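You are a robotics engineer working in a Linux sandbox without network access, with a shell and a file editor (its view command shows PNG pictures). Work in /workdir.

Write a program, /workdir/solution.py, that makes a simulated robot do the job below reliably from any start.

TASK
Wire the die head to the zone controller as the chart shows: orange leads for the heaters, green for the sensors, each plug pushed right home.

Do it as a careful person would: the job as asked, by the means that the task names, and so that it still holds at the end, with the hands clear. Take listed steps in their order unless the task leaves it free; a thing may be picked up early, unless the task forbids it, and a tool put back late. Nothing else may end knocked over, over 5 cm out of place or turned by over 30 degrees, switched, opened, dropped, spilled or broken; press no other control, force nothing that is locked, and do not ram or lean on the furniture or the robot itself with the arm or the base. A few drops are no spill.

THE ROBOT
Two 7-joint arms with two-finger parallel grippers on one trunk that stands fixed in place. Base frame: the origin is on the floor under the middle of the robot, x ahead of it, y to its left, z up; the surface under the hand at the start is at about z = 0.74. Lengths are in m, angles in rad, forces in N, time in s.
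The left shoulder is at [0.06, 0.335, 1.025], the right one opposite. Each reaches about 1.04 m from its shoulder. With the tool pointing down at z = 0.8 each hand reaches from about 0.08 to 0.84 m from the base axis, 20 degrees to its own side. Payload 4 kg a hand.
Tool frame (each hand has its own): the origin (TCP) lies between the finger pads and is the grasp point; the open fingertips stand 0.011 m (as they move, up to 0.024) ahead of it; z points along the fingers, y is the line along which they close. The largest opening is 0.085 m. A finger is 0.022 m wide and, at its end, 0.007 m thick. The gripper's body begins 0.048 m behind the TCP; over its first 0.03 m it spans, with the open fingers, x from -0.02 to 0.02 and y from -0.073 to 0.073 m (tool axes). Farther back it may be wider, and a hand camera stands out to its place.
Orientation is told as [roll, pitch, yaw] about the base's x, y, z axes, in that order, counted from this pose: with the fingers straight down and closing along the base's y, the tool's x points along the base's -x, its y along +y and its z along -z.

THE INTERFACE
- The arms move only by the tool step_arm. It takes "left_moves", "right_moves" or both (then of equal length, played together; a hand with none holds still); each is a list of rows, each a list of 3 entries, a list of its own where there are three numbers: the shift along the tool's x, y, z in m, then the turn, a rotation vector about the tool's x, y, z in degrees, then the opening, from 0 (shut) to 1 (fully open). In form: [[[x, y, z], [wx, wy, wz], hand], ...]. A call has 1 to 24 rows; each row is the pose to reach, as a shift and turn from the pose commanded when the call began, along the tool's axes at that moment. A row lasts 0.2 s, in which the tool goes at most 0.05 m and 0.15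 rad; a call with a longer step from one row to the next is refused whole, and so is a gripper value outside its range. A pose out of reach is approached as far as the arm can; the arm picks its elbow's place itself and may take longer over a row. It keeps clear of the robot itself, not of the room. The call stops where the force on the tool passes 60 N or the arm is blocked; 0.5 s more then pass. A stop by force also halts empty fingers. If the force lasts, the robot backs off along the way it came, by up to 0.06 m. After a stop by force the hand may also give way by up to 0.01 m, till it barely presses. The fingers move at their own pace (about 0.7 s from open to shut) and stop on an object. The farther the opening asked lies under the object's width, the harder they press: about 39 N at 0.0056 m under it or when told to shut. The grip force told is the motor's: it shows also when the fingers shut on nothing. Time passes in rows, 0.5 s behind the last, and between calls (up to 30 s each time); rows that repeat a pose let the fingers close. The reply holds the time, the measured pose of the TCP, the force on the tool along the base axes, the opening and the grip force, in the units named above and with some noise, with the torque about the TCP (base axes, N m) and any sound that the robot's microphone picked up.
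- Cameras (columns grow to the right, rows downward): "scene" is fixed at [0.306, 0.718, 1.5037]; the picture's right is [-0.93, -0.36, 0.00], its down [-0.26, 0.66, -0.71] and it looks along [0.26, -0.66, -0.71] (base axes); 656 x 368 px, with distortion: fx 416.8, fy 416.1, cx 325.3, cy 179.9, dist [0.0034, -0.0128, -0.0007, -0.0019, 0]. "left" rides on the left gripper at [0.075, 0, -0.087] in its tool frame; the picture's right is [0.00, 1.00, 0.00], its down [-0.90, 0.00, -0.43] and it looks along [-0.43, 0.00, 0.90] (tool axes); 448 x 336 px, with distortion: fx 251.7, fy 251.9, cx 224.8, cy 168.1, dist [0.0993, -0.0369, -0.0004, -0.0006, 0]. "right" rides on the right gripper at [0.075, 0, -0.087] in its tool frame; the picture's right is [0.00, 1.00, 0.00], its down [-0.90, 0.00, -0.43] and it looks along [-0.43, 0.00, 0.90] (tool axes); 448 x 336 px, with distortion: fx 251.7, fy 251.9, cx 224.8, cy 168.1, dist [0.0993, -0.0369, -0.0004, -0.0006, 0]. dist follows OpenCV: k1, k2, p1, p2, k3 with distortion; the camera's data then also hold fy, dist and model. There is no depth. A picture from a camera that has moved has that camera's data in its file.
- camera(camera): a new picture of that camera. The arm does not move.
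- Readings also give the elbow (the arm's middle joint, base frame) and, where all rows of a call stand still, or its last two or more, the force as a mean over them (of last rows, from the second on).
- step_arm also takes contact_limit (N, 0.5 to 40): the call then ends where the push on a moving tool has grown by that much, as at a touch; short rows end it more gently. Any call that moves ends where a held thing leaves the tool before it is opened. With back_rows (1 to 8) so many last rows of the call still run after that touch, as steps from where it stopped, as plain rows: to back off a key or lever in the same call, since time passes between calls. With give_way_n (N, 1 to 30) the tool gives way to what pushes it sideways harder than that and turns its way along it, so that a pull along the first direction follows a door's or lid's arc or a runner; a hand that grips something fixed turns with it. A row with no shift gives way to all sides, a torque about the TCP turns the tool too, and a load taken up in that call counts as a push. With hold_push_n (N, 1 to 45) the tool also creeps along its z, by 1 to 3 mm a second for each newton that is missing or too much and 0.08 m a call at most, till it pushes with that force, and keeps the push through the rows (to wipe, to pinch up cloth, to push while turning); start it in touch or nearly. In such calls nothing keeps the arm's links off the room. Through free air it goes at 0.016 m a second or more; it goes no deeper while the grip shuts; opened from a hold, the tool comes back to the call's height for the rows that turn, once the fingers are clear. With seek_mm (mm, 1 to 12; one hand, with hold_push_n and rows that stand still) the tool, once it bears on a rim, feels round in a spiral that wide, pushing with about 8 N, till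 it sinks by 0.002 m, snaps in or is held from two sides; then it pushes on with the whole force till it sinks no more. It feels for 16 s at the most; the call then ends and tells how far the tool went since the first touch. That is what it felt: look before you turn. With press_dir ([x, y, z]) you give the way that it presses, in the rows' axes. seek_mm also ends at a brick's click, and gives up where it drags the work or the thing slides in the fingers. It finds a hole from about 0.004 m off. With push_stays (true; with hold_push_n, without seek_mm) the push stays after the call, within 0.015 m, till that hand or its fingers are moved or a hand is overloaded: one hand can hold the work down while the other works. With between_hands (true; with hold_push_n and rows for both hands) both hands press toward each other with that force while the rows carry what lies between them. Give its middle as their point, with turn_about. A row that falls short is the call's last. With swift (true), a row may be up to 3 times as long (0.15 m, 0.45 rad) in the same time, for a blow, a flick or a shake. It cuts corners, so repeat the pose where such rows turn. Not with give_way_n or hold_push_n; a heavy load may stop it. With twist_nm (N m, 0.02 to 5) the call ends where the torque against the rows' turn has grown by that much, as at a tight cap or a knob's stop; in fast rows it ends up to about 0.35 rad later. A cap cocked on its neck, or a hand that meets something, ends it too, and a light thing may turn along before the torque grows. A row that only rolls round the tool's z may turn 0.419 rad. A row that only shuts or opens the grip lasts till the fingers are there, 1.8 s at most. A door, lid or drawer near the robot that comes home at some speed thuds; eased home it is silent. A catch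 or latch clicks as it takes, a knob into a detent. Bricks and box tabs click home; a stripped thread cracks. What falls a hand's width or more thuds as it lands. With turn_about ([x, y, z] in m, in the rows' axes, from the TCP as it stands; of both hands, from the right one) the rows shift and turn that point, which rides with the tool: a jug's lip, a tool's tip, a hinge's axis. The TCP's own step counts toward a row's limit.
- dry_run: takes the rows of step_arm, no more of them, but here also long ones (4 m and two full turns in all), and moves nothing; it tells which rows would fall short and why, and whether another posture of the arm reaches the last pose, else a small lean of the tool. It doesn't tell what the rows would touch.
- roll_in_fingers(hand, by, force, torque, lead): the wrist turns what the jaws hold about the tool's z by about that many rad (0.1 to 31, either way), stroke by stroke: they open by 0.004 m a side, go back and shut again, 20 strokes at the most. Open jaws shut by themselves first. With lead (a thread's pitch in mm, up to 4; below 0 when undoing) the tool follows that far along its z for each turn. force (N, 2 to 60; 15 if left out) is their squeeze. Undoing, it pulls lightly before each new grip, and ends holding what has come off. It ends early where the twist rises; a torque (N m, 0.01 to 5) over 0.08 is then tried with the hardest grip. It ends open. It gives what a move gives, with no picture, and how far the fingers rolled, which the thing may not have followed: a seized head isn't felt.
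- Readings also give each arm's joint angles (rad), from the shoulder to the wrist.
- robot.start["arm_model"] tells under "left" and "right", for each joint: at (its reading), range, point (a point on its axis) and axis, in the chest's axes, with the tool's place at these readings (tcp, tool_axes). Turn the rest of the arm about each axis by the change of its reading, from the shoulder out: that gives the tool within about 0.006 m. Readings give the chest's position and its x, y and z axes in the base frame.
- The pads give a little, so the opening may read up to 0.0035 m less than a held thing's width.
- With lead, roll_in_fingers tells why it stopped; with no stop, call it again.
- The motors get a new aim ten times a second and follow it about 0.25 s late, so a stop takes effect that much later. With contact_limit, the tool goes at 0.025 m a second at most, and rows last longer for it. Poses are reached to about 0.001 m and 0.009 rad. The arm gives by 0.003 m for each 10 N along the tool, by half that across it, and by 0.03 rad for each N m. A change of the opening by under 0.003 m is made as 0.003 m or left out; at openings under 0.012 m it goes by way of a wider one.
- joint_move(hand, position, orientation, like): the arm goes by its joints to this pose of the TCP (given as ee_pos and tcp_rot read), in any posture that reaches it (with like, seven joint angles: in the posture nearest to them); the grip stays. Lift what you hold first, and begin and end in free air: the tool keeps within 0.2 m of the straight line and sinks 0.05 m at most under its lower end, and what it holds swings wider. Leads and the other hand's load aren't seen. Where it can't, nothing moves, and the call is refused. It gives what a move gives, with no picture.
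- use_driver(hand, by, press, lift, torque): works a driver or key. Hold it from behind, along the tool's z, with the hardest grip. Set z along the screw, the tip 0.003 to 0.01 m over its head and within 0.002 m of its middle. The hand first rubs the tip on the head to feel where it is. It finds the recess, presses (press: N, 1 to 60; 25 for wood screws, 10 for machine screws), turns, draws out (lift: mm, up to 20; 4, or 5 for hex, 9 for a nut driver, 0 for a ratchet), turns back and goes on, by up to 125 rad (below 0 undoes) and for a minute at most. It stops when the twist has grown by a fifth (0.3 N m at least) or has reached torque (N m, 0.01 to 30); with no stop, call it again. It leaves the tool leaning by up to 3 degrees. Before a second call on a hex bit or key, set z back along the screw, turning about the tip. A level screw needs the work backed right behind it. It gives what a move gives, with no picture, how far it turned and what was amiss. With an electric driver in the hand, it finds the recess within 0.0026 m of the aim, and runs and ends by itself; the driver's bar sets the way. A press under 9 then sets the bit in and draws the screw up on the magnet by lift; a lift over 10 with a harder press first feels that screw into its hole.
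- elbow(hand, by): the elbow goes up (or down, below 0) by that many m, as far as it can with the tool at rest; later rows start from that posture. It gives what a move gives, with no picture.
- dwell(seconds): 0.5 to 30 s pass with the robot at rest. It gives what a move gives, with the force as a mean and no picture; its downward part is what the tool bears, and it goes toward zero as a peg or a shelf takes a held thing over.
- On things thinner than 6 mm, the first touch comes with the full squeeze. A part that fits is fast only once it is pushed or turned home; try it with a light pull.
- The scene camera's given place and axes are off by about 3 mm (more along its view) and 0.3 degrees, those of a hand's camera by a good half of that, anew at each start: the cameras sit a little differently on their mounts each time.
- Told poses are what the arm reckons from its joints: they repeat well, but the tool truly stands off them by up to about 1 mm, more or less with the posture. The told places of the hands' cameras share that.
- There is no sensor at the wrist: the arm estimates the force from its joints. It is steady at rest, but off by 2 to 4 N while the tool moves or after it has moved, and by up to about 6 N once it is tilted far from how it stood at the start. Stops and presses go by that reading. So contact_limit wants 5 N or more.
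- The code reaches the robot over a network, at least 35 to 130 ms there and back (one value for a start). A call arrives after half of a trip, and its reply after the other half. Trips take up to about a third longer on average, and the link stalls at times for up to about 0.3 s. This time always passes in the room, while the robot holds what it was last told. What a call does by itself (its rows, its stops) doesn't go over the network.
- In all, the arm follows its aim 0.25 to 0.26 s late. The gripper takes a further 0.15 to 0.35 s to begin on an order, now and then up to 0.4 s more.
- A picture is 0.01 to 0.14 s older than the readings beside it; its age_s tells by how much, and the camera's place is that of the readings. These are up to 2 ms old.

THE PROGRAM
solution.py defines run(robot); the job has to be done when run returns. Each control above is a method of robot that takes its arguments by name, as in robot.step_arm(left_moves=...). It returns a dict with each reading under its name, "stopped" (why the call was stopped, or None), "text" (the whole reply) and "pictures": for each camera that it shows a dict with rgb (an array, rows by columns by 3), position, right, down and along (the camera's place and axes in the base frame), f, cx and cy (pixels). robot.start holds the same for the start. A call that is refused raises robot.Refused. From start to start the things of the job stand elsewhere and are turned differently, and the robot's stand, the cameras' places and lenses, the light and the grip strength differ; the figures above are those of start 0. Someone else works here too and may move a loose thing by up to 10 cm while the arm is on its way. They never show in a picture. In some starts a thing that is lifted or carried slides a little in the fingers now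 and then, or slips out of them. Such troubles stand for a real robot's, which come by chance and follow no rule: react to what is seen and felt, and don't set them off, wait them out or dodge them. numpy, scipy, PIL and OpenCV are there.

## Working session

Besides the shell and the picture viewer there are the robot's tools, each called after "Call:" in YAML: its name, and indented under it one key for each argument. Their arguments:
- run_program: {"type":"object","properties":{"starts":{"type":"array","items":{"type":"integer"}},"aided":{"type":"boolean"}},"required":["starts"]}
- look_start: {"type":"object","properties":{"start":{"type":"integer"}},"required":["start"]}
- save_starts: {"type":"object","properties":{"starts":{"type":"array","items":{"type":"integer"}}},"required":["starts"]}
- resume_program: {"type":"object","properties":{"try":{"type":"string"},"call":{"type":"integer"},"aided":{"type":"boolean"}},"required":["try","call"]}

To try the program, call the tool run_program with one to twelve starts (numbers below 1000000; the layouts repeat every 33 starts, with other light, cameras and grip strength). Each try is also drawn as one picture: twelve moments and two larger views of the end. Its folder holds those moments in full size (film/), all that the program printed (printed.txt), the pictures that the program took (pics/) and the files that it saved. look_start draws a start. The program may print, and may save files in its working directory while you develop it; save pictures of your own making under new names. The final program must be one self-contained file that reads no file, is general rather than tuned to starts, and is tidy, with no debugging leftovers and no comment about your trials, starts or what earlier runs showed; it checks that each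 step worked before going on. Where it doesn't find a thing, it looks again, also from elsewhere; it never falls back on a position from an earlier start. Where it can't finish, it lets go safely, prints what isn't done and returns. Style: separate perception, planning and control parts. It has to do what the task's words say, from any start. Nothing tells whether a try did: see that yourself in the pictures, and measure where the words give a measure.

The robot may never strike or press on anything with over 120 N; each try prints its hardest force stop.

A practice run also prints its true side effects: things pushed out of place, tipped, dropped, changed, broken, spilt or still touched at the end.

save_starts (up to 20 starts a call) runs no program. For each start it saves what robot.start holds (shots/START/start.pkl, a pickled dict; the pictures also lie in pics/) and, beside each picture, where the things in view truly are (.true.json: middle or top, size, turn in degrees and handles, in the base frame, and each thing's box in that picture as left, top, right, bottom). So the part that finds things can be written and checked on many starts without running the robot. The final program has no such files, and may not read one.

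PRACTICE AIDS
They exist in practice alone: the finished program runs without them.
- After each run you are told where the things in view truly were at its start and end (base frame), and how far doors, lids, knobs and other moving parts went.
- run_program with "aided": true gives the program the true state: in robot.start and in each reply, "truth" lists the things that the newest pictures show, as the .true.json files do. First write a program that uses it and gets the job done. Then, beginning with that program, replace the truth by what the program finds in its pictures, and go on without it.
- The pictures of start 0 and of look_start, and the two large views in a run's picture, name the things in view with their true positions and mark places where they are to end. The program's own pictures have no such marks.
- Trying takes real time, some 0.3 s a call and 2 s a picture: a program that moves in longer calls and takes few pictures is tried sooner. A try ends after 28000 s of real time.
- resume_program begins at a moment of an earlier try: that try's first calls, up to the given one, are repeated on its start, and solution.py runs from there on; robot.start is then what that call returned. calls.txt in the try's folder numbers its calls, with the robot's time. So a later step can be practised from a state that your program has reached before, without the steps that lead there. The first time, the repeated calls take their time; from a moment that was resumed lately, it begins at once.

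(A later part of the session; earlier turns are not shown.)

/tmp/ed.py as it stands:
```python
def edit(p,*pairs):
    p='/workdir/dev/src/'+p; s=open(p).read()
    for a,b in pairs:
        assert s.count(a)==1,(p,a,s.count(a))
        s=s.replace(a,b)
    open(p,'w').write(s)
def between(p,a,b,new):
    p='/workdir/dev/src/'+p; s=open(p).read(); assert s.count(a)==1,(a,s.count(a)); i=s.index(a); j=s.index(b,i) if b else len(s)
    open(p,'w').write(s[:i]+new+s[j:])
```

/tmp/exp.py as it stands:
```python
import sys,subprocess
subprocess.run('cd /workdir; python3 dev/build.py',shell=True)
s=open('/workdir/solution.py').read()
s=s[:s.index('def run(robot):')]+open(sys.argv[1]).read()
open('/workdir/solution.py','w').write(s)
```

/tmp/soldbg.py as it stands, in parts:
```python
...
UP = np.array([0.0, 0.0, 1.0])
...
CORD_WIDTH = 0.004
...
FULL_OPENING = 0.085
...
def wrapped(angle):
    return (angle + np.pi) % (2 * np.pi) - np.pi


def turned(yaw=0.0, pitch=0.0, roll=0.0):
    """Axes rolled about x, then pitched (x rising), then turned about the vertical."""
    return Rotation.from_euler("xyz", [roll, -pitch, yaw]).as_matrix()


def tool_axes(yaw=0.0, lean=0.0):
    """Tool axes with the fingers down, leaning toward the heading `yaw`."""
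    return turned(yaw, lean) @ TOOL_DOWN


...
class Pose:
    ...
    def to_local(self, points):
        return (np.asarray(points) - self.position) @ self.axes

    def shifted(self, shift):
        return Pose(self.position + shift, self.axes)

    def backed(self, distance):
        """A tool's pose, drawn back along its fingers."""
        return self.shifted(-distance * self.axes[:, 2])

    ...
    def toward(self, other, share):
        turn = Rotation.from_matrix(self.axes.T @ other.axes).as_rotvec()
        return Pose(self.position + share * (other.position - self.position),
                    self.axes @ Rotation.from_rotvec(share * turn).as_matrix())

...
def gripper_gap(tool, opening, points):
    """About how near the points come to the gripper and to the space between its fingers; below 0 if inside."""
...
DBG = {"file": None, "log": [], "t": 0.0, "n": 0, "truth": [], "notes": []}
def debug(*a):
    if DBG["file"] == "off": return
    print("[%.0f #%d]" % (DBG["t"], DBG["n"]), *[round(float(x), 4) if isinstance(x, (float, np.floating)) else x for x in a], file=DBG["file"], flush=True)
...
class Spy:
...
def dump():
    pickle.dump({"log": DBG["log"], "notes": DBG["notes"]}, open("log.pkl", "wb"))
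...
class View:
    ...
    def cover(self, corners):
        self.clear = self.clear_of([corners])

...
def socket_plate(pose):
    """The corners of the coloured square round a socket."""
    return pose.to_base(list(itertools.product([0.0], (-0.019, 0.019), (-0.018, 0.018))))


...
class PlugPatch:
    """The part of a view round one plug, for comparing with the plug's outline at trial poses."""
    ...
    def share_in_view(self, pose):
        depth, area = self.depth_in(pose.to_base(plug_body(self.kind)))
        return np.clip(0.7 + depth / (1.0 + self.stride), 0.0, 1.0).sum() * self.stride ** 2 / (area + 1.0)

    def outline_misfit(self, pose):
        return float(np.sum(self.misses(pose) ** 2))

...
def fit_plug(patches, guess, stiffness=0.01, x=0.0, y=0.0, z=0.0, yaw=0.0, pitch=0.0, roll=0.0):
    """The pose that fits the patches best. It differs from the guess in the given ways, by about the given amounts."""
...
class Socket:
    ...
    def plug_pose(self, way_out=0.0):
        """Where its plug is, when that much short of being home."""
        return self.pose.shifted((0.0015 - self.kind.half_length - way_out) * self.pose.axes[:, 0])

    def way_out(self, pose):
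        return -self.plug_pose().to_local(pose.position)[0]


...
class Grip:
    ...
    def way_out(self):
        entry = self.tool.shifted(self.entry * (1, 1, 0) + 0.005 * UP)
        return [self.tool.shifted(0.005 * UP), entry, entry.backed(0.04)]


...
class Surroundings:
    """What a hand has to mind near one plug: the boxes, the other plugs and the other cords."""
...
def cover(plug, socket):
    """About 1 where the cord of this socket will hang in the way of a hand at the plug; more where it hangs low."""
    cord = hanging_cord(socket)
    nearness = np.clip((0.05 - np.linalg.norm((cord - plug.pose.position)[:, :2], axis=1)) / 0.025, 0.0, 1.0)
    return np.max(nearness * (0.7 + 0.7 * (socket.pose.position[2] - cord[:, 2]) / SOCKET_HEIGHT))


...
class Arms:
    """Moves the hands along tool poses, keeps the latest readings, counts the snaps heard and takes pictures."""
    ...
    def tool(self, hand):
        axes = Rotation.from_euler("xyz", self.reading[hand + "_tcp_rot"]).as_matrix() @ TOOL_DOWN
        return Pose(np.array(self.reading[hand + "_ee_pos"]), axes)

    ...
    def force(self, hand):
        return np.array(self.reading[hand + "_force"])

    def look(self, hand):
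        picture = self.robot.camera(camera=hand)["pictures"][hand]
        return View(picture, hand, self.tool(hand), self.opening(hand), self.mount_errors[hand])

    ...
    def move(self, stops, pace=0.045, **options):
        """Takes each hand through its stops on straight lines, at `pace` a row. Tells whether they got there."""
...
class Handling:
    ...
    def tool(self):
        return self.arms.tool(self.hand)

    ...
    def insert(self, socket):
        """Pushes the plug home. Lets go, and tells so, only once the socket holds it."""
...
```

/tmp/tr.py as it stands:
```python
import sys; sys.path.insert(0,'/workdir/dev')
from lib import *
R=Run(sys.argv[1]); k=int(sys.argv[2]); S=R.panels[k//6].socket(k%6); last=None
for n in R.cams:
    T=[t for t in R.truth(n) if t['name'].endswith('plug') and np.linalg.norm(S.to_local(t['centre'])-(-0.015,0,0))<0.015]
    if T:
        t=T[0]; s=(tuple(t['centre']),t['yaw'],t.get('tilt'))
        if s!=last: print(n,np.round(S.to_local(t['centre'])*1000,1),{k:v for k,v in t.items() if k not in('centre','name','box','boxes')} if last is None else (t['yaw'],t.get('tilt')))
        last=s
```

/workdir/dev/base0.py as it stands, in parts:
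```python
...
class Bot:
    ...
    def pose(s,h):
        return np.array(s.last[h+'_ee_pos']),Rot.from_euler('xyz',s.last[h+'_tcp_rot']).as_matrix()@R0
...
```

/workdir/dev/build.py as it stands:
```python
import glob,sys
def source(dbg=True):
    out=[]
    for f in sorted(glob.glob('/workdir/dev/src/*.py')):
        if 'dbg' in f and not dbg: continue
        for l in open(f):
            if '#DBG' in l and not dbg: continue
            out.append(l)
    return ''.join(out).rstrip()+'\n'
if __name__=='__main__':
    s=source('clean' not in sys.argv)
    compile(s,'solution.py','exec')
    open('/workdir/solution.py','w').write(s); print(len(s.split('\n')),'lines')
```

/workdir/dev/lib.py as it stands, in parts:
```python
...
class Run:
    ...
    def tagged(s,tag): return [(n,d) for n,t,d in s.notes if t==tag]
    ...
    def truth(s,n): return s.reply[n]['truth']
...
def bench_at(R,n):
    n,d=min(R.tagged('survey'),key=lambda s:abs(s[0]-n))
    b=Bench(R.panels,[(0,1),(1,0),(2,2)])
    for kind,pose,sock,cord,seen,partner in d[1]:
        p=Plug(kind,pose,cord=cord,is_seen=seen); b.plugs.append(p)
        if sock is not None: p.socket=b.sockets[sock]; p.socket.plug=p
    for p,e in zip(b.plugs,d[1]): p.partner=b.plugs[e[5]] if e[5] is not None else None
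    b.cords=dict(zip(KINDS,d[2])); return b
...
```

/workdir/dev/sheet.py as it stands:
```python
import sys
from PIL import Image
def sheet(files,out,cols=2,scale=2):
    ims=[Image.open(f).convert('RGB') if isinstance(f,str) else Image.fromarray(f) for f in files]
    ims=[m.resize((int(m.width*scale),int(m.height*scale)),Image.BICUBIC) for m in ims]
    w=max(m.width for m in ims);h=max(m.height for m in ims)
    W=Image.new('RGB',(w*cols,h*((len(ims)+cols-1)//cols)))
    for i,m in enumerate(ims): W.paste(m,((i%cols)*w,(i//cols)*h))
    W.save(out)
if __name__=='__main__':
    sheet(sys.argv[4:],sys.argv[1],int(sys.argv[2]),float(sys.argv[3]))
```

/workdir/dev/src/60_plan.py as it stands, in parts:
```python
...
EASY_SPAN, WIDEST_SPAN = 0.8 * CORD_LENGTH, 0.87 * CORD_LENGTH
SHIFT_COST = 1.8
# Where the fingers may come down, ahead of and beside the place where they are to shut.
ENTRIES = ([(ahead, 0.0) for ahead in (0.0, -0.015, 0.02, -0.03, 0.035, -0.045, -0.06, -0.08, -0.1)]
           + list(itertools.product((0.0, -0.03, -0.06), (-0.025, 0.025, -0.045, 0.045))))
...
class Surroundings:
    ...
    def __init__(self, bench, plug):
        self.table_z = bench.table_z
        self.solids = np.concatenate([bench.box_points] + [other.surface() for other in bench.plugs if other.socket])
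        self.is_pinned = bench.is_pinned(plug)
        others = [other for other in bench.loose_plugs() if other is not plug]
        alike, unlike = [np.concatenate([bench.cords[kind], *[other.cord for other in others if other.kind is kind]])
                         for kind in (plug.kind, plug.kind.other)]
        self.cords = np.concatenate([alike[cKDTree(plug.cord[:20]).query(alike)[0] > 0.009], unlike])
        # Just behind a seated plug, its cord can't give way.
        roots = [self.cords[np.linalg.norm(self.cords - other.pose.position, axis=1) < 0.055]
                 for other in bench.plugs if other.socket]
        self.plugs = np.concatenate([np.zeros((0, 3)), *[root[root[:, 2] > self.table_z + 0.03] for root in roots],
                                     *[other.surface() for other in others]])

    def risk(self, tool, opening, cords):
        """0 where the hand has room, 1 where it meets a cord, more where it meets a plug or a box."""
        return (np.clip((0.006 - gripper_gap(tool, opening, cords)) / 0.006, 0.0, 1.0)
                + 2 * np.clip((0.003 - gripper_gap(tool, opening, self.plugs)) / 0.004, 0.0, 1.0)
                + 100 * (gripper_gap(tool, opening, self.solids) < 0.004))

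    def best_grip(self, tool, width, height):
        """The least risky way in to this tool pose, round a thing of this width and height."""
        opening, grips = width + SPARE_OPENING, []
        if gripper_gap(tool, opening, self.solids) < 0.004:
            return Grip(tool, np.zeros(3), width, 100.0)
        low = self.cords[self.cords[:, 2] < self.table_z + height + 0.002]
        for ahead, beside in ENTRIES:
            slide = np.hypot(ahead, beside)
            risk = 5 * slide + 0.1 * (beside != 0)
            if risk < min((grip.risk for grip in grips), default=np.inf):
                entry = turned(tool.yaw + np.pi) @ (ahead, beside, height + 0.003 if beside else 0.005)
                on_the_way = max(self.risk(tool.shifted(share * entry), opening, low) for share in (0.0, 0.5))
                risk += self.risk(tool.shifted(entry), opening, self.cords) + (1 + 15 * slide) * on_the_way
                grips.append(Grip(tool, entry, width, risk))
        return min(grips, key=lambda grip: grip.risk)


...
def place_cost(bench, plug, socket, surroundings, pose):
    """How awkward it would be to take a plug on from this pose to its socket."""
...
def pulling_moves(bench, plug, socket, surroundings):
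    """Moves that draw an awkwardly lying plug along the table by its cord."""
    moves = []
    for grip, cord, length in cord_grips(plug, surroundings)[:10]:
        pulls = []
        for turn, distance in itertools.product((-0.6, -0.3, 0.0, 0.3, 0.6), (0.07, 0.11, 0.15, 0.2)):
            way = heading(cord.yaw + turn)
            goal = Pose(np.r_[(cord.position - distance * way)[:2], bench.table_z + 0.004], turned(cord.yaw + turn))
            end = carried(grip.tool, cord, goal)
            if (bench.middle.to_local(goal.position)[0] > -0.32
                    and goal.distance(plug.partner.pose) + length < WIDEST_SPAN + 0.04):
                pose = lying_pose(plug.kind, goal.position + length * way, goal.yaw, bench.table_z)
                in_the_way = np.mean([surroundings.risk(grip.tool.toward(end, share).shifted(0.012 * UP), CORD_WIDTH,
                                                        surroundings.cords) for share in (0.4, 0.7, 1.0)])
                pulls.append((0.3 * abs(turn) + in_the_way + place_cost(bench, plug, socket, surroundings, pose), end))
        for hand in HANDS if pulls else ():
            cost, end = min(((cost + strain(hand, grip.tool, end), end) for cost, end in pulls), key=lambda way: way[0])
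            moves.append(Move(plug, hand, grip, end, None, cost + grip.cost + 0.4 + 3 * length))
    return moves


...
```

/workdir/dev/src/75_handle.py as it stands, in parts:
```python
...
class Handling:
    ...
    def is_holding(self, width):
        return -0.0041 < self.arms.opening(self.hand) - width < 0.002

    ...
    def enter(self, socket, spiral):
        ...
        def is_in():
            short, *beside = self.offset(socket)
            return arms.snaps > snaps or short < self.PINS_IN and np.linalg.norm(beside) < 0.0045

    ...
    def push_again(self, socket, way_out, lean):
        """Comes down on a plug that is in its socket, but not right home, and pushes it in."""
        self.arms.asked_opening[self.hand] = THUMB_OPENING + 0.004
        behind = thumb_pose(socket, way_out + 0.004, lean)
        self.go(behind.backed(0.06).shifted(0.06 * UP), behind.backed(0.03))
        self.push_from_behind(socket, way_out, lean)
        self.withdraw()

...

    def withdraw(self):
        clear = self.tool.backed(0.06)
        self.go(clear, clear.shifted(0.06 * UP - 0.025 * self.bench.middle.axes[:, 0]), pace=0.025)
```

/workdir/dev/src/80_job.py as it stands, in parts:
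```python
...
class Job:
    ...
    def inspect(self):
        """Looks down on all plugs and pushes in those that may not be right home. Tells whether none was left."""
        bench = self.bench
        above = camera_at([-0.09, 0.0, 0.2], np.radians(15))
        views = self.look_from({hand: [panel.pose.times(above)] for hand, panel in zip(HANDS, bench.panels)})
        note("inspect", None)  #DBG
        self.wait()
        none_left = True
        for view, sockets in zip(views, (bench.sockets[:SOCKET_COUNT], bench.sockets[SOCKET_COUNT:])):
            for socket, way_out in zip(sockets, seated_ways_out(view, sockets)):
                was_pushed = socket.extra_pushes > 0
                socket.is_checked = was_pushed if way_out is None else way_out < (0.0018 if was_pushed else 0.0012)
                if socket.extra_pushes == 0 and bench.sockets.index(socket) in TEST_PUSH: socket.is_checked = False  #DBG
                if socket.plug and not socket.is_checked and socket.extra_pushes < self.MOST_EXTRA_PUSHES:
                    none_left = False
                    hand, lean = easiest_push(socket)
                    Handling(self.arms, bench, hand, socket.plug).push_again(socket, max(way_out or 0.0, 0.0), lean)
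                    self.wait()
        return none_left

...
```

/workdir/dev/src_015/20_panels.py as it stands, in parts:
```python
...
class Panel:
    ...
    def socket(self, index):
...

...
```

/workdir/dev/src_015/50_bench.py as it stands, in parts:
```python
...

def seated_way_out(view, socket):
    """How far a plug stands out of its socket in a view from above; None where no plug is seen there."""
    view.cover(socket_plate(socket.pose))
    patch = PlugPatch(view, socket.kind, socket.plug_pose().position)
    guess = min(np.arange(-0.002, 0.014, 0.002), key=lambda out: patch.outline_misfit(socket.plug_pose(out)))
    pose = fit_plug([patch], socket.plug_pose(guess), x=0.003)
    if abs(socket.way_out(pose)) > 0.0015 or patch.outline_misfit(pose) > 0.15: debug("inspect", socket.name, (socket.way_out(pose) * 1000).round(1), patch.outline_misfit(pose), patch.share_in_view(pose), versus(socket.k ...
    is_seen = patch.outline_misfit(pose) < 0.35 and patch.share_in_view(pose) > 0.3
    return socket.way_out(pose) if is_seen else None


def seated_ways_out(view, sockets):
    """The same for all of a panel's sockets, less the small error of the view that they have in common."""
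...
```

View /workdir/v/a.png

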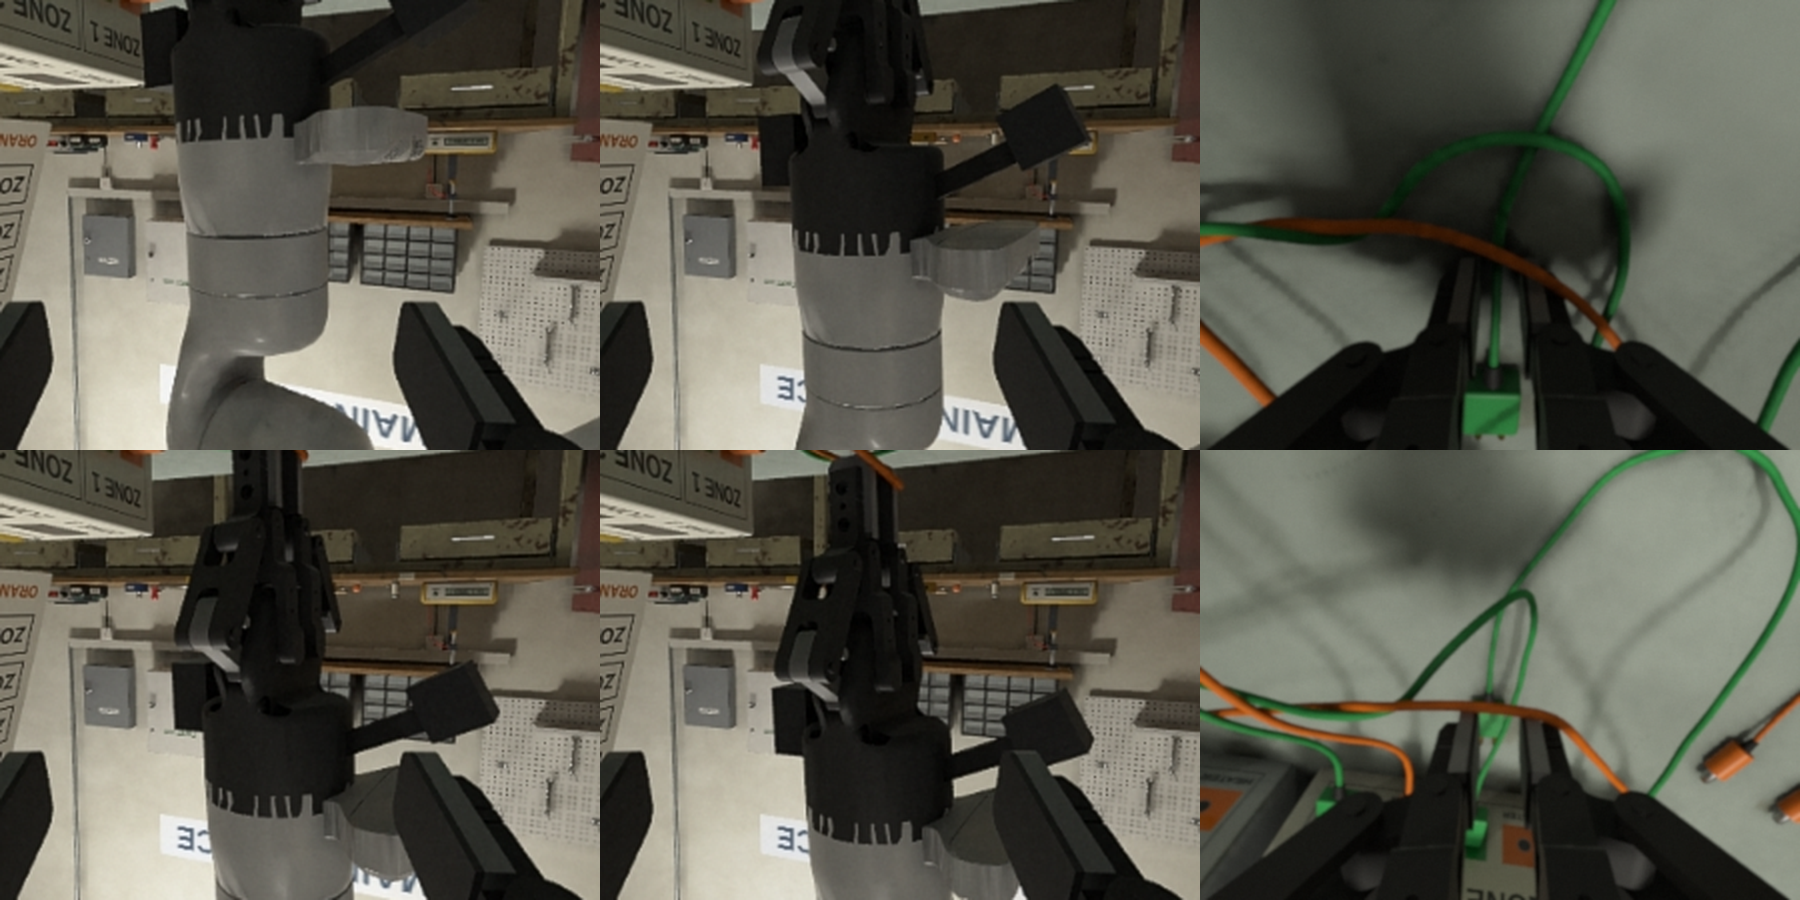

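```bash
cd /workdir; cat > /tmp/x1.py <<'EOF'
def run(robot):
    robot = Spy(robot)
    arms = Arms(robot)
    arms.asked_opening["left"] = 0.0155
    idle = np.array([-1.0, -1.0, 0.3])
    def go(p, **k):
        ok = arms.move({"left": [p]}, 0.025, contact_limit=6.0)
        debug(ok, arms.tool("left").position, arms.force("left") - idle); arms.look("left")
        return ok
    go(arms.tool("left").backed(0.03))
    go(arms.tool("left").shifted((0.04, 0, 0.09)))
    ok = go(arms.tool("left").shifted((-0.06, 0, 0.08)))
    if not ok:
        t = arms.tool("left")
        arms.move({"left": [Pose(np.array([0.58, t.position[1], 0.85]), tool_axes(0, 0.75))]}, 0.025)
        debug("shed", arms.tool("left").position, arms.force("left") - idle); arms.look("left")
        go(arms.tool("left").backed(0.08))
        go(arms.tool("left").shifted((-0.03, 0, 0.1)))
    dump()
EOF
python3 /tmp/exp.py /tmp/x1.py
```

```text
1923 lines
```

Call:
resume_program:
  try: "015_start12"
  call: 405
  aided: true

```text
start 12: the program ran to its end; ended at 553 s after 6 calls; force stops 0; side effects: none; picture: runs/018_start12/film.png
truly, at the start (base frame, m): orange heater lead middle [0.46, 0.372, 0.743]; orange heater plug middle [0.613, 0.362, 0.749], turned -110.0 degrees; orange heater plug middle [0.583, 0.281, 0.749], turned -110.0 degrees; green sensor lead middle [0.471, 0.143, 0.743]; green sensor plug middle [0.613, 0.202, 0.747], turned -84.0 degrees; green sensor plug middle [0.623, 0.116, 0.747], turned -84.0 degrees; orange heater lead middle [0.428, -0.023, 0.743]; orange heater plug middle [0.551, 0.069, 0.749], turned -70.0 degrees; orange heater plug middle [0.582, -0.012, 0.749], turned -70.0 degrees; green sensor lead middle [0.431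, -0.134, 0.743]; green sensor plug middle [0.577, -0.084, 0.747], turned -87.0 degrees; green sensor plug middle [0.581, -0.17, 0.747], turned -87.0 degrees; orange heater lead middle [0.376, -0.289, 0.743]; orange heater plug middle [0.5, -0.199, 0.749], turned -70.0 degrees; orange heater plug middle [0.529, -0.28, 0.749], turned -70.0 degrees; green sensor lead middle [0.49, -0.468, 0.743]
truly, at the end (base frame, m): orange heater lead middle [0.46, 0.372, 0.743]; orange heater plug middle [0.613, 0.362, 0.749], turned -110.0 degrees; orange heater plug middle [0.583, 0.281, 0.749], turned -110.0 degrees; green sensor lead middle [0.477, 0.146, 0.752]; green sensor plug middle [0.652, 0.179, 0.79], turned -90.0 degrees; green sensor plug middle [0.585, 0.088, 0.747], turned -81.0 degrees; orange heater lead middle [0.552, 0.019, 0.77]; orange heater plug middle [0.65, 0.224, 0.79], turned -87.0 degrees; orange heater plug middle [0.651, -0.186, 0.79], turned -93.0 degrees; green sensor lead middle [0.533, 0.008, 0.761]; green sensor plug middle [0.652, 0.087, 0.79], turned -90.0 degrees; green sensor plug middle [0.652, -0.141, 0.79], turned -90.0 degrees; orange heater lead middle [0.529, -0.12, 0.763]; orange heater plug middle [0.652, 0.041, 0.79], turned -90.0 degrees; orange heater plug middle [0.652, -0.279, 0.79], turned -90.0 degrees; green sensor lead middle [0.53, -0.164, 0.763]
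```

```bash
cd /workdir; cat runs/018_start12/dbg.txt | cut -c1-150; python3 /tmp/tr.py 015_start12 0;  python3 /tmp/tr.py 015_start12 8; python3 /tmp/tr.py 015_start39 9; python3 /tmp/tr.py 015_start40 7;  python3 /tmp/tr.py 015_start11 8
```

```text
[543 #1] True [0.518  0.0781 0.7934] [ 0.  -0.6 -0.4]
[548 #3] True [0.5567 0.0784 0.8837] [ 0.2 -0.9 -1.5]
[553 #5] True [0.4973 0.078  0.9634] [ 0.7  0.3 -1.2]
169 [-11.7   0.7   0.7] {'size': [0.018, 0.018, 0.05], 'yaw': -90.0, 'tilt': 90, 'foot_top_z': [0.78, 0.8]}
130 [-12.1   0.8  -0.3] {'size': [0.018, 0.018, 0.05], 'yaw': -90.0, 'tilt': 92, 'foot_top_z': [0.779, 0.799]}
304 [-12.1   0.8  -0.3] (-91.0, 92)
411 [-13.1   0.8   0.7] (-91.0, 90)
660 [-13.1   0.8  -0.3] (-91.0, 93)
320 [-13.1   0.2  -0.9] {'size': [0.025, 0.014, 0.051], 'yaw': -90.0, 'tilt': 90, 'foot_top_z': [0.783, 0.797]}
389 [-14.1   2.2  -0.9] (-96.0, 90)
412 [-14.1   2.2  -0.9] (-95.0, 90)
579 [-14.1   1.2  -0.9] (-95.0, 90)
135 [-13.7   1.4  -0.6] {'size': [0.025, 0.014, 0.051], 'yaw': -90.0, 'tilt': 90, 'foot_top_z': [0.783, 0.797]}
225 [-13.7   1.4  -1.6] (-92.0, 92)
233 [-14.7   2.4  -0.6] (-93.0, 91)
328 [-14.7   2.4  -0.6] (-93.0, 90)
305 [-13.    1.1  -0.5] {'size': [0.018, 0.018, 0.05], 'yaw': -90.0, 'tilt': 90, 'foot_top_z': [0.781, 0.799]}
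646 [-14.    2.1  -0.5] (-92.0, 91)
656 [-14.    1.1  -0.5] (-92.0, 91)
```

```bash
cd /workdir; cat > /tmp/insp2.py <<'EOF'
import sys; sys.path.insert(0,'/workdir/dev')
from lib import *
import glob
DBG['file']='off'
rows=[]
for run in sorted(glob.glob('/workdir/runs/0*_start*')):
    name=run.split('/')[-1]
    if name[:3]<sys.argv[1]: continue
    try: R=Run(name)
    except Exception as e: continue
    for n,_ in R.tagged('inspect')[:2]:
        cams=[c for c in R.cams if c<=n][-2:]; b=bench_at(R,n)
        for side in (0,1):
            view=R.view(cams[side]); out=[]
            for i in range(6*side,6*side+6):
                s=b.sockets[i]
                view.cover(socket_plate(s.pose))
                patch = PlugPatch(view, s.kind, s.plug_pose().position)
                guess = min(np.arange(-0.002, 0.014, 0.002), key=lambda out: patch.outline_misfit(s.plug_pose(out)))
                p0 = fit_plug([patch], s.plug_pose(guess), x=0.003)
                p = fit_plug([patch], p0, x=0.003,y=0.002,yaw=0.1)
                T=[t for t in R.truth(cams[side]) if t['name'].endswith('plug') and np.linalg.norm(s.plug_pose().to_local(t['centre']))<0.012]
                l=s.plug_pose().to_local(p.position)*1000
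                out.append([i,s.way_out(p0)*1000,-l[0],l[1],np.degrees(wrapped(p.yaw-s.pose.yaw)),patch.outline_misfit(p),T[0]['yaw']+90 if T else np.nan, T[0]['tilt']-90 if T else np.nan])
            out=np.array(out); out[:,1:5]-=np.median(out[:,1:5],axis=0)
            for o in out:
                rows.append(o)
                if abs(o[4])>2.5 or abs(o[6])>1 or o[1]>0.9 or abs(o[3])>0.8: print(name,n,np.round(o,1))
rows=np.array(rows); z=rows[rows[:,6]==0]
for k in (0,1): print(k,len(z[z[:,0]%2==k]),z[z[:,0]%2==k][:,1:5].std(axis=0))
EOF
python3 /tmp/insp2.py 011
```

```text
011_start13 679 [ 6.   1.8  1.8  0.1 -2.1  0.   0.   0. ]
011_start2 562 [ 6.   0.2  0.3  0.3 -3.6  0.1  0.   0. ]
011_start2 618 [ 6.   0.2  0.3  0.5 -3.5  0.1  0.   0. ]
011_start6 741 [  0.   -0.   -0.1   0.    0.4   0.  180.    1. ]
011_start6 741 [  1.    0.   -0.    0.6  -1.7   0.  180.    0. ]
011_start6 741 [ 6.  -0.1 -0.   0.4 -3.2  0.1  0.   0. ]
011_start6 741 [ 7.   0.1  0.   0.7 -3.3  0.  -2.   0. ]
011_start6 741 [  8.    0.2   0.2  -0.   -0.3   0.1 180.    0. ]
011_start6 807 [  0.   -0.1  -0.1  -0.1  -0.1   0.  180.    1. ]
011_start6 807 [  1.    0.2   0.1   0.5  -2.1   0.  180.    0. ]
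011_start6 807 [ 6.   0.2  0.3  0.6 -3.2  0.1  0.   0. ]
011_start6 807 [  8.    0.2   0.2   0.2   0.4   0.1 180.    0. ]
012_start14 555 [ 0.  -0.   0.1 -0.9  0.3  0.   1.   0. ]
012_start14 555 [4.  1.  1.  0.6 1.  0.  0.  1. ]
012_start14 555 [ 6.   1.2  1.1 -0.2 -1.   0.1 -1.   3. ]
012_start18 533 [ 1.   0.5  0.1  0.1 -2.9  0.   0.   0. ]
012_start3 613 [ 1.   0.3  0.5 -0.2 -1.   0.   3.   0. ]
012_start3 613 [ 8.   2.1  1.9 -0.1  3.8  0.1  0.  -1. ]
012_start3 613 [ 9.   1.1  0.7  1.4 -0.8  0.  -5.   0. ]
012_start3 613 [11.   0.1  0.4  1.7 -2.   0.   nan  nan]
012_start3 639 [ 1.   0.2  0.5 -0.1  0.5  0.   3.   0. ]
012_start3 639 [ 8.   1.3  1.  -0.3  2.6  0.1  0.   3. ]
012_start3 639 [ 9.   0.4  0.6  1.5 -0.6  0.  -5.   0. ]
012_start3 639 [10.  -0.3 -0.4  0.   2.7  0.   0.   0. ]
012_start3 639 [11.   0.2  0.4  1.7 -1.8  0.   nan  nan]
012_start5 496 [ 1.   2.2  1.9 -1.3  2.3  0.   5.   0. ]
012_start5 496 [ 9.  -0.3  0.1  1.2 -2.4  0.  -4.   0. ]
012_start5 522 [ 1.   1.   0.6  0.2 -2.6  0.   0.   1. ]
012_start5 522 [ 9.  -0.3  0.   1.1 -3.1  0.  -4.   0. ]
012_start8 560 [ 6.   0.   0.   1.9 -7.1  0.1 -1.   0. ]
012_start8 560 [ 7.   0.1 -0.   1.3 -1.7  0.1  0.   0. ]
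012_start8 560 [10.  -0.   0.  -0.1  3.4  0.1  0.   0. ]
012_start8 560 [11.  -0.8 -0.7 -1.   1.   0.1  nan  nan]
015_start1 496 [ 0.   0.1  0.   1.  -0.6  0.   0.   1. ]
015_start1 496 [ 1.   0.4  0.5  1.  -1.7  0.   0.   0. ]
015_start10 605 [ 1.   0.2  0.   0.5 -2.6  0.   0.   0. ]
015_start10 605 [ 6.   0.1  0.2  0.3 -3.2  0.1  0.   0. ]
015_start11 777 [ 1.   0.  -0.1  0.2 -2.5  0.   0.   0. ]
015_start11 777 [ 5.   1.3  1.2 -1.4  2.8  0.   4.   1. ]
015_start11 777 [ 8.   1.   1.  -0.1  0.4  0.1 -2.   1. ]
015_start11 777 [10.   0.3  0.6  0.6 -0.4  0.  -2.   0. ]
015_start11 805 [ 1.   0.  -0.1  0.2 -2.6  0.   0.   0. ]
015_start11 805 [ 8.   0.7  0.8 -0.2  0.1  0.1 -2.   1. ]
015_start11 805 [ 9.  -0.1 -0.2 -0.1  2.6  0.   0.   0. ]
015_start11 805 [10.  -0.   0.3  0.7 -0.2  0.  -2.   0. ]
015_start12 643 [ 6.   0.2  0.3  0.5 -3.2  0.1  0.   0. ]
015_start12 643 [ 8.   1.6  1.4 -0.3 -0.6  0.1 -1.   0. ]
015_start12 670 [ 6.   0.   0.1  0.5 -2.8  0.1  0.   0. ]
015_start12 670 [ 8.   1.3  1.3 -0.2  0.2  0.  -1.   3. ]
015_start17 693 [ 3.   3.6  3.9  2.2 -3.2  0.  -6.   0. ]
015_start35 549 [ 0.  -0.2 -0.  -1.   0.   0.   1.   0. ]
015_start39 700 [ 1.   1.2  1.6 -1.4  2.5  0.   5.   0. ]
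015_start39 700 [ 4.   0.3  0.3  0.9 -0.   0.   0.   0. ]
015_start39 700 [ 6.  -0.  -0.1  0.1 -2.9  0.1  0.   0. ]
015_start39 700 [ 9.   0.7  0.9  1.4 -2.7  0.  -5.   0. ]
015_start39 728 [4.  0.5 0.3 1.  0.1 0.  0.  0. ]
015_start39 728 [ 9.   0.2  0.7  1.3 -2.9  0.  -5.   0. ]
015_start40 576 [ 7.   0.8  0.7  0.9 -4.3  0.  -3.   0. ]
0 168 [0.3859 0.3512 0.311  1.202 ]
1 98 [0.2633 0.2821 0.2637 1.3277]
```

```bash
cd /workdir; cat /tmp/ed.py; cat > /tmp/drag2.py <<'EOF'
import sys; sys.path.insert(0,'/workdir/dev')
from lib import *
import glob,re
DBG['file']='off'
def drag(S,start,end,hmin=0.008):
    way=(end-start)[:2]; L=np.linalg.norm(way)
    along,across,_=Pose(start,turned(np.arctan2(way[1],way[0]))).to_local(S.cords).T
    h=S.cords[:,2]-S.table_z
    m=(along>0.005)&(h>hmin)&(np.abs(across)<0.012+0.3*h)
    d=np.sort(np.clip(L+0.02-along[m],0,None))[::-1]
    return np.r_[d,0,0,0,0,0][[0,4]],L
for run in sorted(glob.glob('/workdir/runs/01[125]_start*')):
    name=run.split('/')[-1]
    try: R=Run(name)
    except Exception as e: continue
    L=open(run+'/dbg.txt').read().split('== plug')[1:]
    moves=R.tagged('move'); heads=open(run+'/dbg.txt').read()
    for n,(i,hand,tool,entry,end) in moves:
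        m=re.search(r'#%d\] == plug([^\n]*)\n(.*?)(== plug|$)'%(n-1),heads,re.S)
        if not m or 'CORD' not in m.group(1): continue
        b=bench_at(R,n); S=Surroundings(b,b.plugs[i])
        st=tool.position+entry*(1,1,0)
        d,Ln=drag(S,st,end.position); d2,_=drag(S,st,end.position,0.012)
        body=m.group(2)
        out='TUG'*('TUG' in body)+' FAILED'*('FAILED' in body)+' MISS'*('shut 0.0\n' in body)
        if out or d[0]>0: print(name,n,np.round(d,2),np.round(d2,2),round(Ln,2),m.group(1)[-22:],out)
        else: print('.',end='')
EOF
python3 /tmp/drag2.py
```

```text
def edit(p,*pairs):
    p='/workdir/dev/src/'+p; s=open(p).read()
    for a,b in pairs:
        assert s.count(a)==1,(p,a,s.count(a))
        s=s.replace(a,b)
    open(p,'w').write(s)
def between(p,a,b,new):
    p='/workdir/dev/src/'+p; s=open(p).read(); assert s.count(a)==1,(a,s.count(a)); i=s.index(a); j=s.index(b,i) if b else len(s)
    open(p,'w').write(s[:i]+new+s[j:])
..011_start13 538 [0.1 0. ] [0. 0.] 0.11 RD risk 0.00 cost 2.37 
....011_start7 64 [0.08 0.06] [0.05 0.04] 0.11 RD risk 0.00 cost 0.68 
011_start7 164 [0.12 0.  ] [0. 0.] 0.13 RD risk 0.37 cost 0.96  FAILED
011_start7 452 [0. 0.] [0. 0.] 0.05 RD risk 1.29 cost 3.68  MISS
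011_start7 493 [0. 0.] [0. 0.] 0.05 RD risk 0.84 cost 3.93  MISS
....012_start18 275 [0.08 0.  ] [0.08 0.  ] 0.08 RD risk 0.22 cost 0.72 
012_start3 495 [0.14 0.14] [0.14 0.14] 0.19 RD risk 1.17 cost 1.97 TUG FAILED
012_start3 548 [0.17 0.16] [0.17 0.16] 0.19 RD risk 0.33 cost 1.49 TUG FAILED
012_start5 218 [0.19 0.19] [0.19 0.19] 0.2 RD risk 0.23 cost 0.15 TUG FAILED
012_start7 76 [0.01 0.  ] [0.01 0.  ] 0.07 RD risk 0.00 cost 0.53 
012_start7 201 [0.12 0.11] [0.11 0.1 ] 0.15 RD risk 0.00 cost 1.56 
.012_start7 653 [0. 0.] [0. 0.] 0.01 RD risk 0.43 cost 3.59 TUG FAILED
..........015_start11 412 [0. 0.] [0. 0.] 0.07 RD risk 0.56 cost 0.73  FAILED
015_start11 615 [0.21 0.21] [0.21 0.21] 0.2 RD risk 1.00 cost 2.85 
015_start11 664 [0.16 0.16] [0.16 0.16] 0.15 RD risk 1.00 cost 1.78 TUG FAILED
..015_start12 391 [0.18 0.18] [0.18 0.18] 0.19 RD risk 0.69 cost 0.26 TUG FAILED
015_start12 460 [0.1 0. ] [0.1 0. ] 0.12 D risk 0.30 cost -0.67  MISS
015_start12 483 [0.11 0.  ] [0.11 0.  ] 0.12 D risk 0.30 cost -0.19  MISS
015_start12 506 [0.16 0.  ] [0.16 0.  ] 0.17 RD risk 0.50 cost 0.64 
015_start16 268 [0.16 0.16] [0.16 0.16] 0.15 RD risk 1.00 cost 4.72 TUG FAILED
015_start16 365 [0. 0.] [0. 0.] 0.05 RD risk 0.59 cost 4.65  MISS
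015_start16 388 [0.12 0.12] [0.12 0.12] 0.11 RD risk 1.13 cost 5.53 TUG FAILED
015_start16 675 [0.08 0.08] [0.08 0.08] 0.07 RD risk 1.00 cost 3.47 
015_start16 770 [0.12 0.12] [0.12 0.12] 0.11 RD risk 1.00 cost 4.05 
015_start16 792 [0.25 0.25] [0.25 0.25] 0.24 RD risk 0.22 cost 3.17 
015_start16 816 [0.17 0.  ] [0.17 0.  ] 0.2 RD risk 0.00 cost 2.12 
.015_start16 973 [0.21 0.21] [0.21 0.21] 0.2 RD risk 1.00 cost 1.05 TUG FAILED
.015_start17 568 [0.22 0.21] [0.22 0.21] 0.2 RD risk 1.84 cost 3.08 TUG FAILED
.015_start39 140 [0.1  0.08] [0.1  0.08] 0.15 D risk 0.00 cost -0.91 
.015_start39 370 [0.15 0.15] [0.15 0.15] 0.17 D risk 0.35 cost -0.80 TUG FAILED
......
```

```bash
cd /workdir; cat > /tmp/p.py <<'EOF'
import sys; sys.path.insert(0,'/tmp')
from ed import *
edit('60_plan.py',
("query(alike)[0] > 0.009], unlike])","query(alike)[0] > 0.009], unlike])"),
("cKDTree(plug.cord[:20])","cKDTree(plug.cord[:26])"),
("""    def best_grip(self, tool""","""    def drag(self, start, end):
        \"\"\"How far shut fingers that go along the table between these places would drag a cord that hangs there.\"\"\"
        way = (end - start)[:2]
        along, across, _ = Pose(start, turned(np.arctan2(way[1], way[0]))).to_local(self.cords).T
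        heights = self.cords[:, 2] - self.table_z
        met = np.sort(along[(along > 0.005) & (heights > 0.008) & (np.abs(across) < 0.012 + 0.3 * heights)])
        return max(0.0, np.linalg.norm(way) + 0.02 - met[4]) if len(met) > 4 else 0.0

    def best_grip(self, tool"""),
("itertools.product((-0.6, -0.3, 0.0, 0.3, 0.6), (0.07, 0.11, 0.15, 0.2))","itertools.product(PULL_TURNS, PULL_LENGTHS)"),
("""                in_the_way = np.mean([surroundings.risk(grip.tool.toward(end, share).shifted(0.012 * UP), CORD_WIDTH,
                                                        surroundings.cords) for share in (0.4, 0.7, 1.0)])
                pulls.append((0.3 * abs(turn) + in_the_way + place_cost(bench, plug, socket, surroundings, pose), end))
""","""                cost = 0.3 * abs(turn) + 16 * surroundings.drag(grip.way_out()[1].position, end.position)
                pulls.append((cost + place_cost(bench, plug, socket, surroundings, pose), end))
"""),
("SHIFT_COST = 1.8\n","SHIFT_COST = 1.8\nPULL_TURNS, PULL_LENGTHS = (-1.4, -1.0, -0.6, -0.3, 0.0, 0.3, 0.6, 1.0, 1.4), (0.07, 0.11, 0.15, 0.2)\n"),
("""            if (bench.middle.to_local(goal.position)[0] > -0.32
""","""            if (bench.middle.to_local(goal.position)[0] > -0.32
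                    and gripper_gap(end, FULL_OPENING / 2, surroundings.solids) > 0.01
"""),
)
edit('75_handle.py',
("return -0.0041 < self.arms.opening","return -0.0036 < self.arms.opening"),
("short < self.PINS_IN and np","-0.003 < short < self.PINS_IN and np"),
)
between('75_handle.py',"    def withdraw(self):",None,'''    def withdraw(self):
        """Draws the empty hand up. It rises toward the panels, as that slackens a cord that clings to the fingers."""
        bench, inward = self.bench, self.bench.middle.axes[:, 0]
        self.go(self.tool.backed(0.03), pace=0.025)
        for _ in range(3):
            tool, opening = self.tool, self.arms.opening(self.hand)
            room = next((way for way in (0.04, 0.02, 0.0)
                         if gripper_gap(tool.shifted(way * inward), opening, bench.box_points) > 0.015), -0.02)
            over = tool.shifted(room * inward + (bench.table_z + 0.125 - tool.position[2]) * UP)
            if self.go(over, over.shifted(0.07 * UP - 0.05 * inward), pace=0.025, contact_limit=6.0):
                return
            debug("CLING", self.arms.force(self.hand), self.tool.position)  #DBG


''')
between('50_bench.py',"def seated_way_out(view, socket):",None,'''def seated_offset(view, socket):
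    """How far a plug stands out of its socket and to its side, in a view from above; NaN where none is seen there."""
    view.cover(socket_plate(socket.pose))
    patch = PlugPatch(view, socket.kind, socket.plug_pose().position)
    guess = min(np.arange(-0.002, 0.014, 0.002), key=lambda out: patch.outline_misfit(socket.plug_pose(out)))
    straight = fit_plug([patch], socket.plug_pose(guess), x=0.003)
    askew = fit_plug([patch], straight, x=0.003, y=0.002, yaw=0.1)
    is_seen = patch.outline_misfit(askew) < 0.35 and patch.share_in_view(askew) > 0.3
    return (socket.way_out(straight), socket.pose.to_local(askew.position)[1]) if is_seen else (np.nan, np.nan)


def seated_offsets(view, sockets):
    """The same for all of a panel's sockets, less the small error of the view that they have in common."""
    offsets = np.array([seated_offset(view, socket) for socket in sockets])
    debug("inspect", (offsets.T * 1000).round(1).tolist())  #DBG
    return offsets - np.clip(np.median(np.nan_to_num(offsets), axis=0), (-0.0005, -0.002), (0.0008, 0.002))


''')
edit('80_job.py',
("""            for socket, way_out in zip(sockets, seated_ways_out(view, sockets)):
                was_pushed = socket.extra_pushes > 0
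                socket.is_checked = was_pushed if way_out is None else way_out < (0.0018 if was_pushed else 0.0012)
""","""            for socket, (way_out, beside) in zip(sockets, seated_offsets(view, sockets)):
                if socket.extra_pushes:
                    socket.is_checked = np.isnan(way_out) or way_out < 0.0018
                else:
                    socket.is_checked = way_out < 0.0012 and abs(beside) < 0.0011
"""),
("push_again(socket, max(way_out or 0.0, 0.0), lean)","push_again(socket, np.fmax(way_out, 0.0), lean)"),
)
EOF
python3 /tmp/p.py; python3 dev/build.py; cat /tmp/t4.py; grep -n "box_points\|def surface" -A6 dev/src/20_panels.py | head -40
```

```text
1943 lines
import sys; sys.path.insert(0,'/workdir/dev')
from lib import *
import soldbg; soldbg.DBG['file']='off'
for a in sys.argv[1:]:
    if '_' in a: R=Run(a); continue
    b,V=rebench(R,int(a)); t=time.time(); M=plan_moves(b); print(R.dir[-11:],a,'%.1fs'%(time.time()-t),' '.join(show_move(b,m) for m in M[:4]))
17:    def surface(self):
18-        """Points all over the front, the sides and the top of the box."""
19-        shares = np.stack(np.meshgrid(*[np.linspace(0, 1, int(size / 0.007)) for size in BOX_SIZE]), -1).reshape(-1, 3)
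20-        x, y, z = shares.T
21-        outer = shares[(x == 0) | (y == 0) | (y == 1) | (z == 1)]
22-        return self.pose.to_base((outer - (0, 0.5, 0)) * BOX_SIZE - SOCKET_HEIGHT * UP)
23-
```

```bash
cd /workdir; python3 /tmp/t4.py 015_start12 390 015_start39 369 015_start17 567 015_start11 411 614 663 012_start3 494 547 012_start5 217 015_start16 267 387 | cut -c1-220
```

```text
015_start12 390 1.7s 9s+0.17>CORD[-0.3   0.17]r3(0.0/-0.5) 9s+0.17>CORD[-0.3   0.17]l3(0.0/-0.4) 9s+0.17>CORD[-0.3   0.18]r22(0.0/-0.3) 9s+0.17>CORD[-0.27  0.16]r3e-60,45(0.5/0.3)
015_start39 369 2.0s 0h+0.11>CORD[-0.25  0.08]r3e0,45(0.3/-0.2) 0h+0.11>CORD[-0.25  0.08]l3e0,45(0.3/-0.1) 0h+0.11>CORD[-0.23  0.07]r3e0,25(0.3/0.1) 0h+0.11>CORD[-0.23  0.07]l3e0,25(0.3/0.2)
015_start17 567 2.3s 0h+0.13>CORD[-0.21  0.11]l3(2.0/3.9) 0h+0.13>CORD[-0.21  0.11]r3(2.0/3.9) 0h+0.13>CORD[-0.23  0.09]l3(2.0/4.0) 0h+0.13>CORD[-0.23  0.09]r3(2.0/4.0)
015_start11 411 2.9s 8s+0.17>CORD[-0.31  0.14]r22(0.6/0.7) 8s+0.17>9r12e0,-45(2.0/1.0) 8s+0.17>9r22(2.0/1.1) 8s+0.17>9l22(2.0/1.5)
015_start11 614 1.2s 8s-0.19>CORD[-0.1   0.03]l3(1.0/3.6) 8s-0.19>CORD[-0.1   0.03]r3(1.0/3.6) 8s-0.19>CORD[-0.11  0.05]l3(1.0/3.7) 8s-0.19>CORD[-0.11  0.05]r3(1.0/3.7)
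015_start11 663 2.4s 8s-0.03>9r12(2.0/1.0) 8s-0.03>9r22(2.0/1.1) 8s-0.03>9l22(2.0/1.2) 8s-0.03>9l33(2.0/1.3)
/012_start3 494 1.9s 10s-0.09>CORD[-0.29  0.09]r22e-30,-45(0.4/1.3) 10s-0.09>CORD[-0.27  0.05]r3e0,-45(0.3/1.5) 10s-0.09>CORD[-0.27  0.05]l3e0,-45(0.3/1.5) 10s-0.09>CORD[-0.17 -0.08]l22e0,-45(1.2/1.7)
/012_start3 547 2.4s 10s-0.12>CORD[-0.17 -0.07]l22e0,-45(0.3/0.1) 10s-0.12>CORD[-0.17 -0.07]r22e0,-45(0.3/0.8) 10s-0.12>CORD[-0.29  0.05]r22e-60,-45(0.5/1.0) 10s-0.12>CORD[-0.28  0.05]r3e0,-45(0.3/1.0)
/012_start5 217 0.2s 0h+0.12>0r33e0,-25(0.4/-2.1) 0h+0.12>0l33e0,-25(0.4/-1.6) 1h+0.36>2l12(0.0/0.5) 1h+0.36>2l22(0.0/0.7)
015_start16 267 7.6s 6s+0.07>1l12(2.0/4.6) 11s-0.00>9r12(2.0/4.6) 11s-0.00>9r22(2.0/4.7) 11s-0.00>9l12(2.0/4.8)
015_start16 387 7.6s 6s+0.07>1l12(2.0/4.6) 11s-0.02>9r12(2.0/4.6) 11s-0.02>9l12(2.0/4.8) 11s-0.02>9r22(2.0/5.0)
```

```bash
cd /workdir; cat /tmp/cm.py; python3 /tmp/mos.py 015_start17 567 >/dev/null; cp v/a.png v/b1.png; python3 /tmp/mos.py 015_start11 411 > /dev/null; cp v/a.png v/b2.png; python3 /tmp/mos.py 015_start12 390 > /dev/null; cp v/a.png v/b3.png; python3 /tmp/mos.py 015_start39 369 > /dev/null; cp v/a.png v/b4.png; python3 - <<'EOF'
from PIL import Image
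ims=[Image.open(f'/workdir/v/b{i}.png') for i in (1,2,3,4)]
w,h=ims[0].size; print(w,h)
W=Image.new('RGB',(2*w,2*h))
for i,im in enumerate(ims): W.paste(im,((i%2)*w,(i//2)*h))
W.save('/workdir/v/a.png')
EOF
```

```text
# cm.py RUN n:x,y:r ... recomputed cord map, zoomed
import sys; sys.path.insert(0,'/workdir/dev')
from lib import *
import soldbg; soldbg.DBG['file']='off'
ims=[]
for a in sys.argv[1:]:
    if '_' in a: R=Run(a); continue
    p=a.split(':'); b,V=rebench(R,int(p[0])); x,y=map(float,p[1].split(',')); r=float(p[2]); step=r/170
    c=b.middle.to_base([x,y,0])
    im=mosaic([R.view(k) for k in [k for k in R.cams if k<=min(R.tagged('survey'),key=lambda s:abs(s[0]-int(p[0])))[0]][-len(V):][:6]],c,step,x0=-r,x1=r,yw=r)[:340,:340]
    def px(p): p=np.atleast_2d(p); return np.c_[(r-(p[:,1]-c[1]))/step,(r-(p[:,0]-c[0]))/step]
    ov=np.full_like(im,40)
    for kind,pts in b.cords.items():
        for q,z in sorted(zip(px(pts).astype(int).tolist(),pts[:,2]),key=lambda t:t[1]):
            s=min(1,(z-0.74)/0.04); col=(255,int(100+155*s),int(255*s)) if kind is HEATER else (int(200*s),200,int(255*s))
            cv2.circle(ov,q,2,col,-1)
    for i,pl in enumerate(b.plugs):
        h=cv2.convexHull(px(pl.pose.to_base(np.r_[plug_body(pl.kind),[[0.026,0,0]]])).astype(np.int32))
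        cv2.polylines(ov,[h],True,(255,150,0) if pl.kind is HEATER else (0,255,0),1)
        cv2.putText(ov,str(i),tuple(px(pl.pose.position)[0].astype(int)+(16,-6)),0,.4,(255,255,255))
        if not pl.socket: cv2.polylines(ov,[px(pl.cord).astype(np.int32)],False,(255,0,0) if pl.kind is HEATER else (80,80,255),1)
    im=np.ascontiguousarray(im); cv2.putText(im,R.dir[-11:]+' '+p[0],(3,14),0,.5,(255,255,0)); ims.append(np.hstack([im,ov]))
    M=plan_moves(b); print(R.dir[-11:],p[0],' '.join(show_move(b,m) for m in M[:3]))
if len(ims)%2: ims.append(ims[0]*0)
Image.fromarray(np.vstack([np.hstack(ims[i:i+2]) for i in range(0,len(ims),2)])).save('/workdir/v/a.png')
1200 250
```

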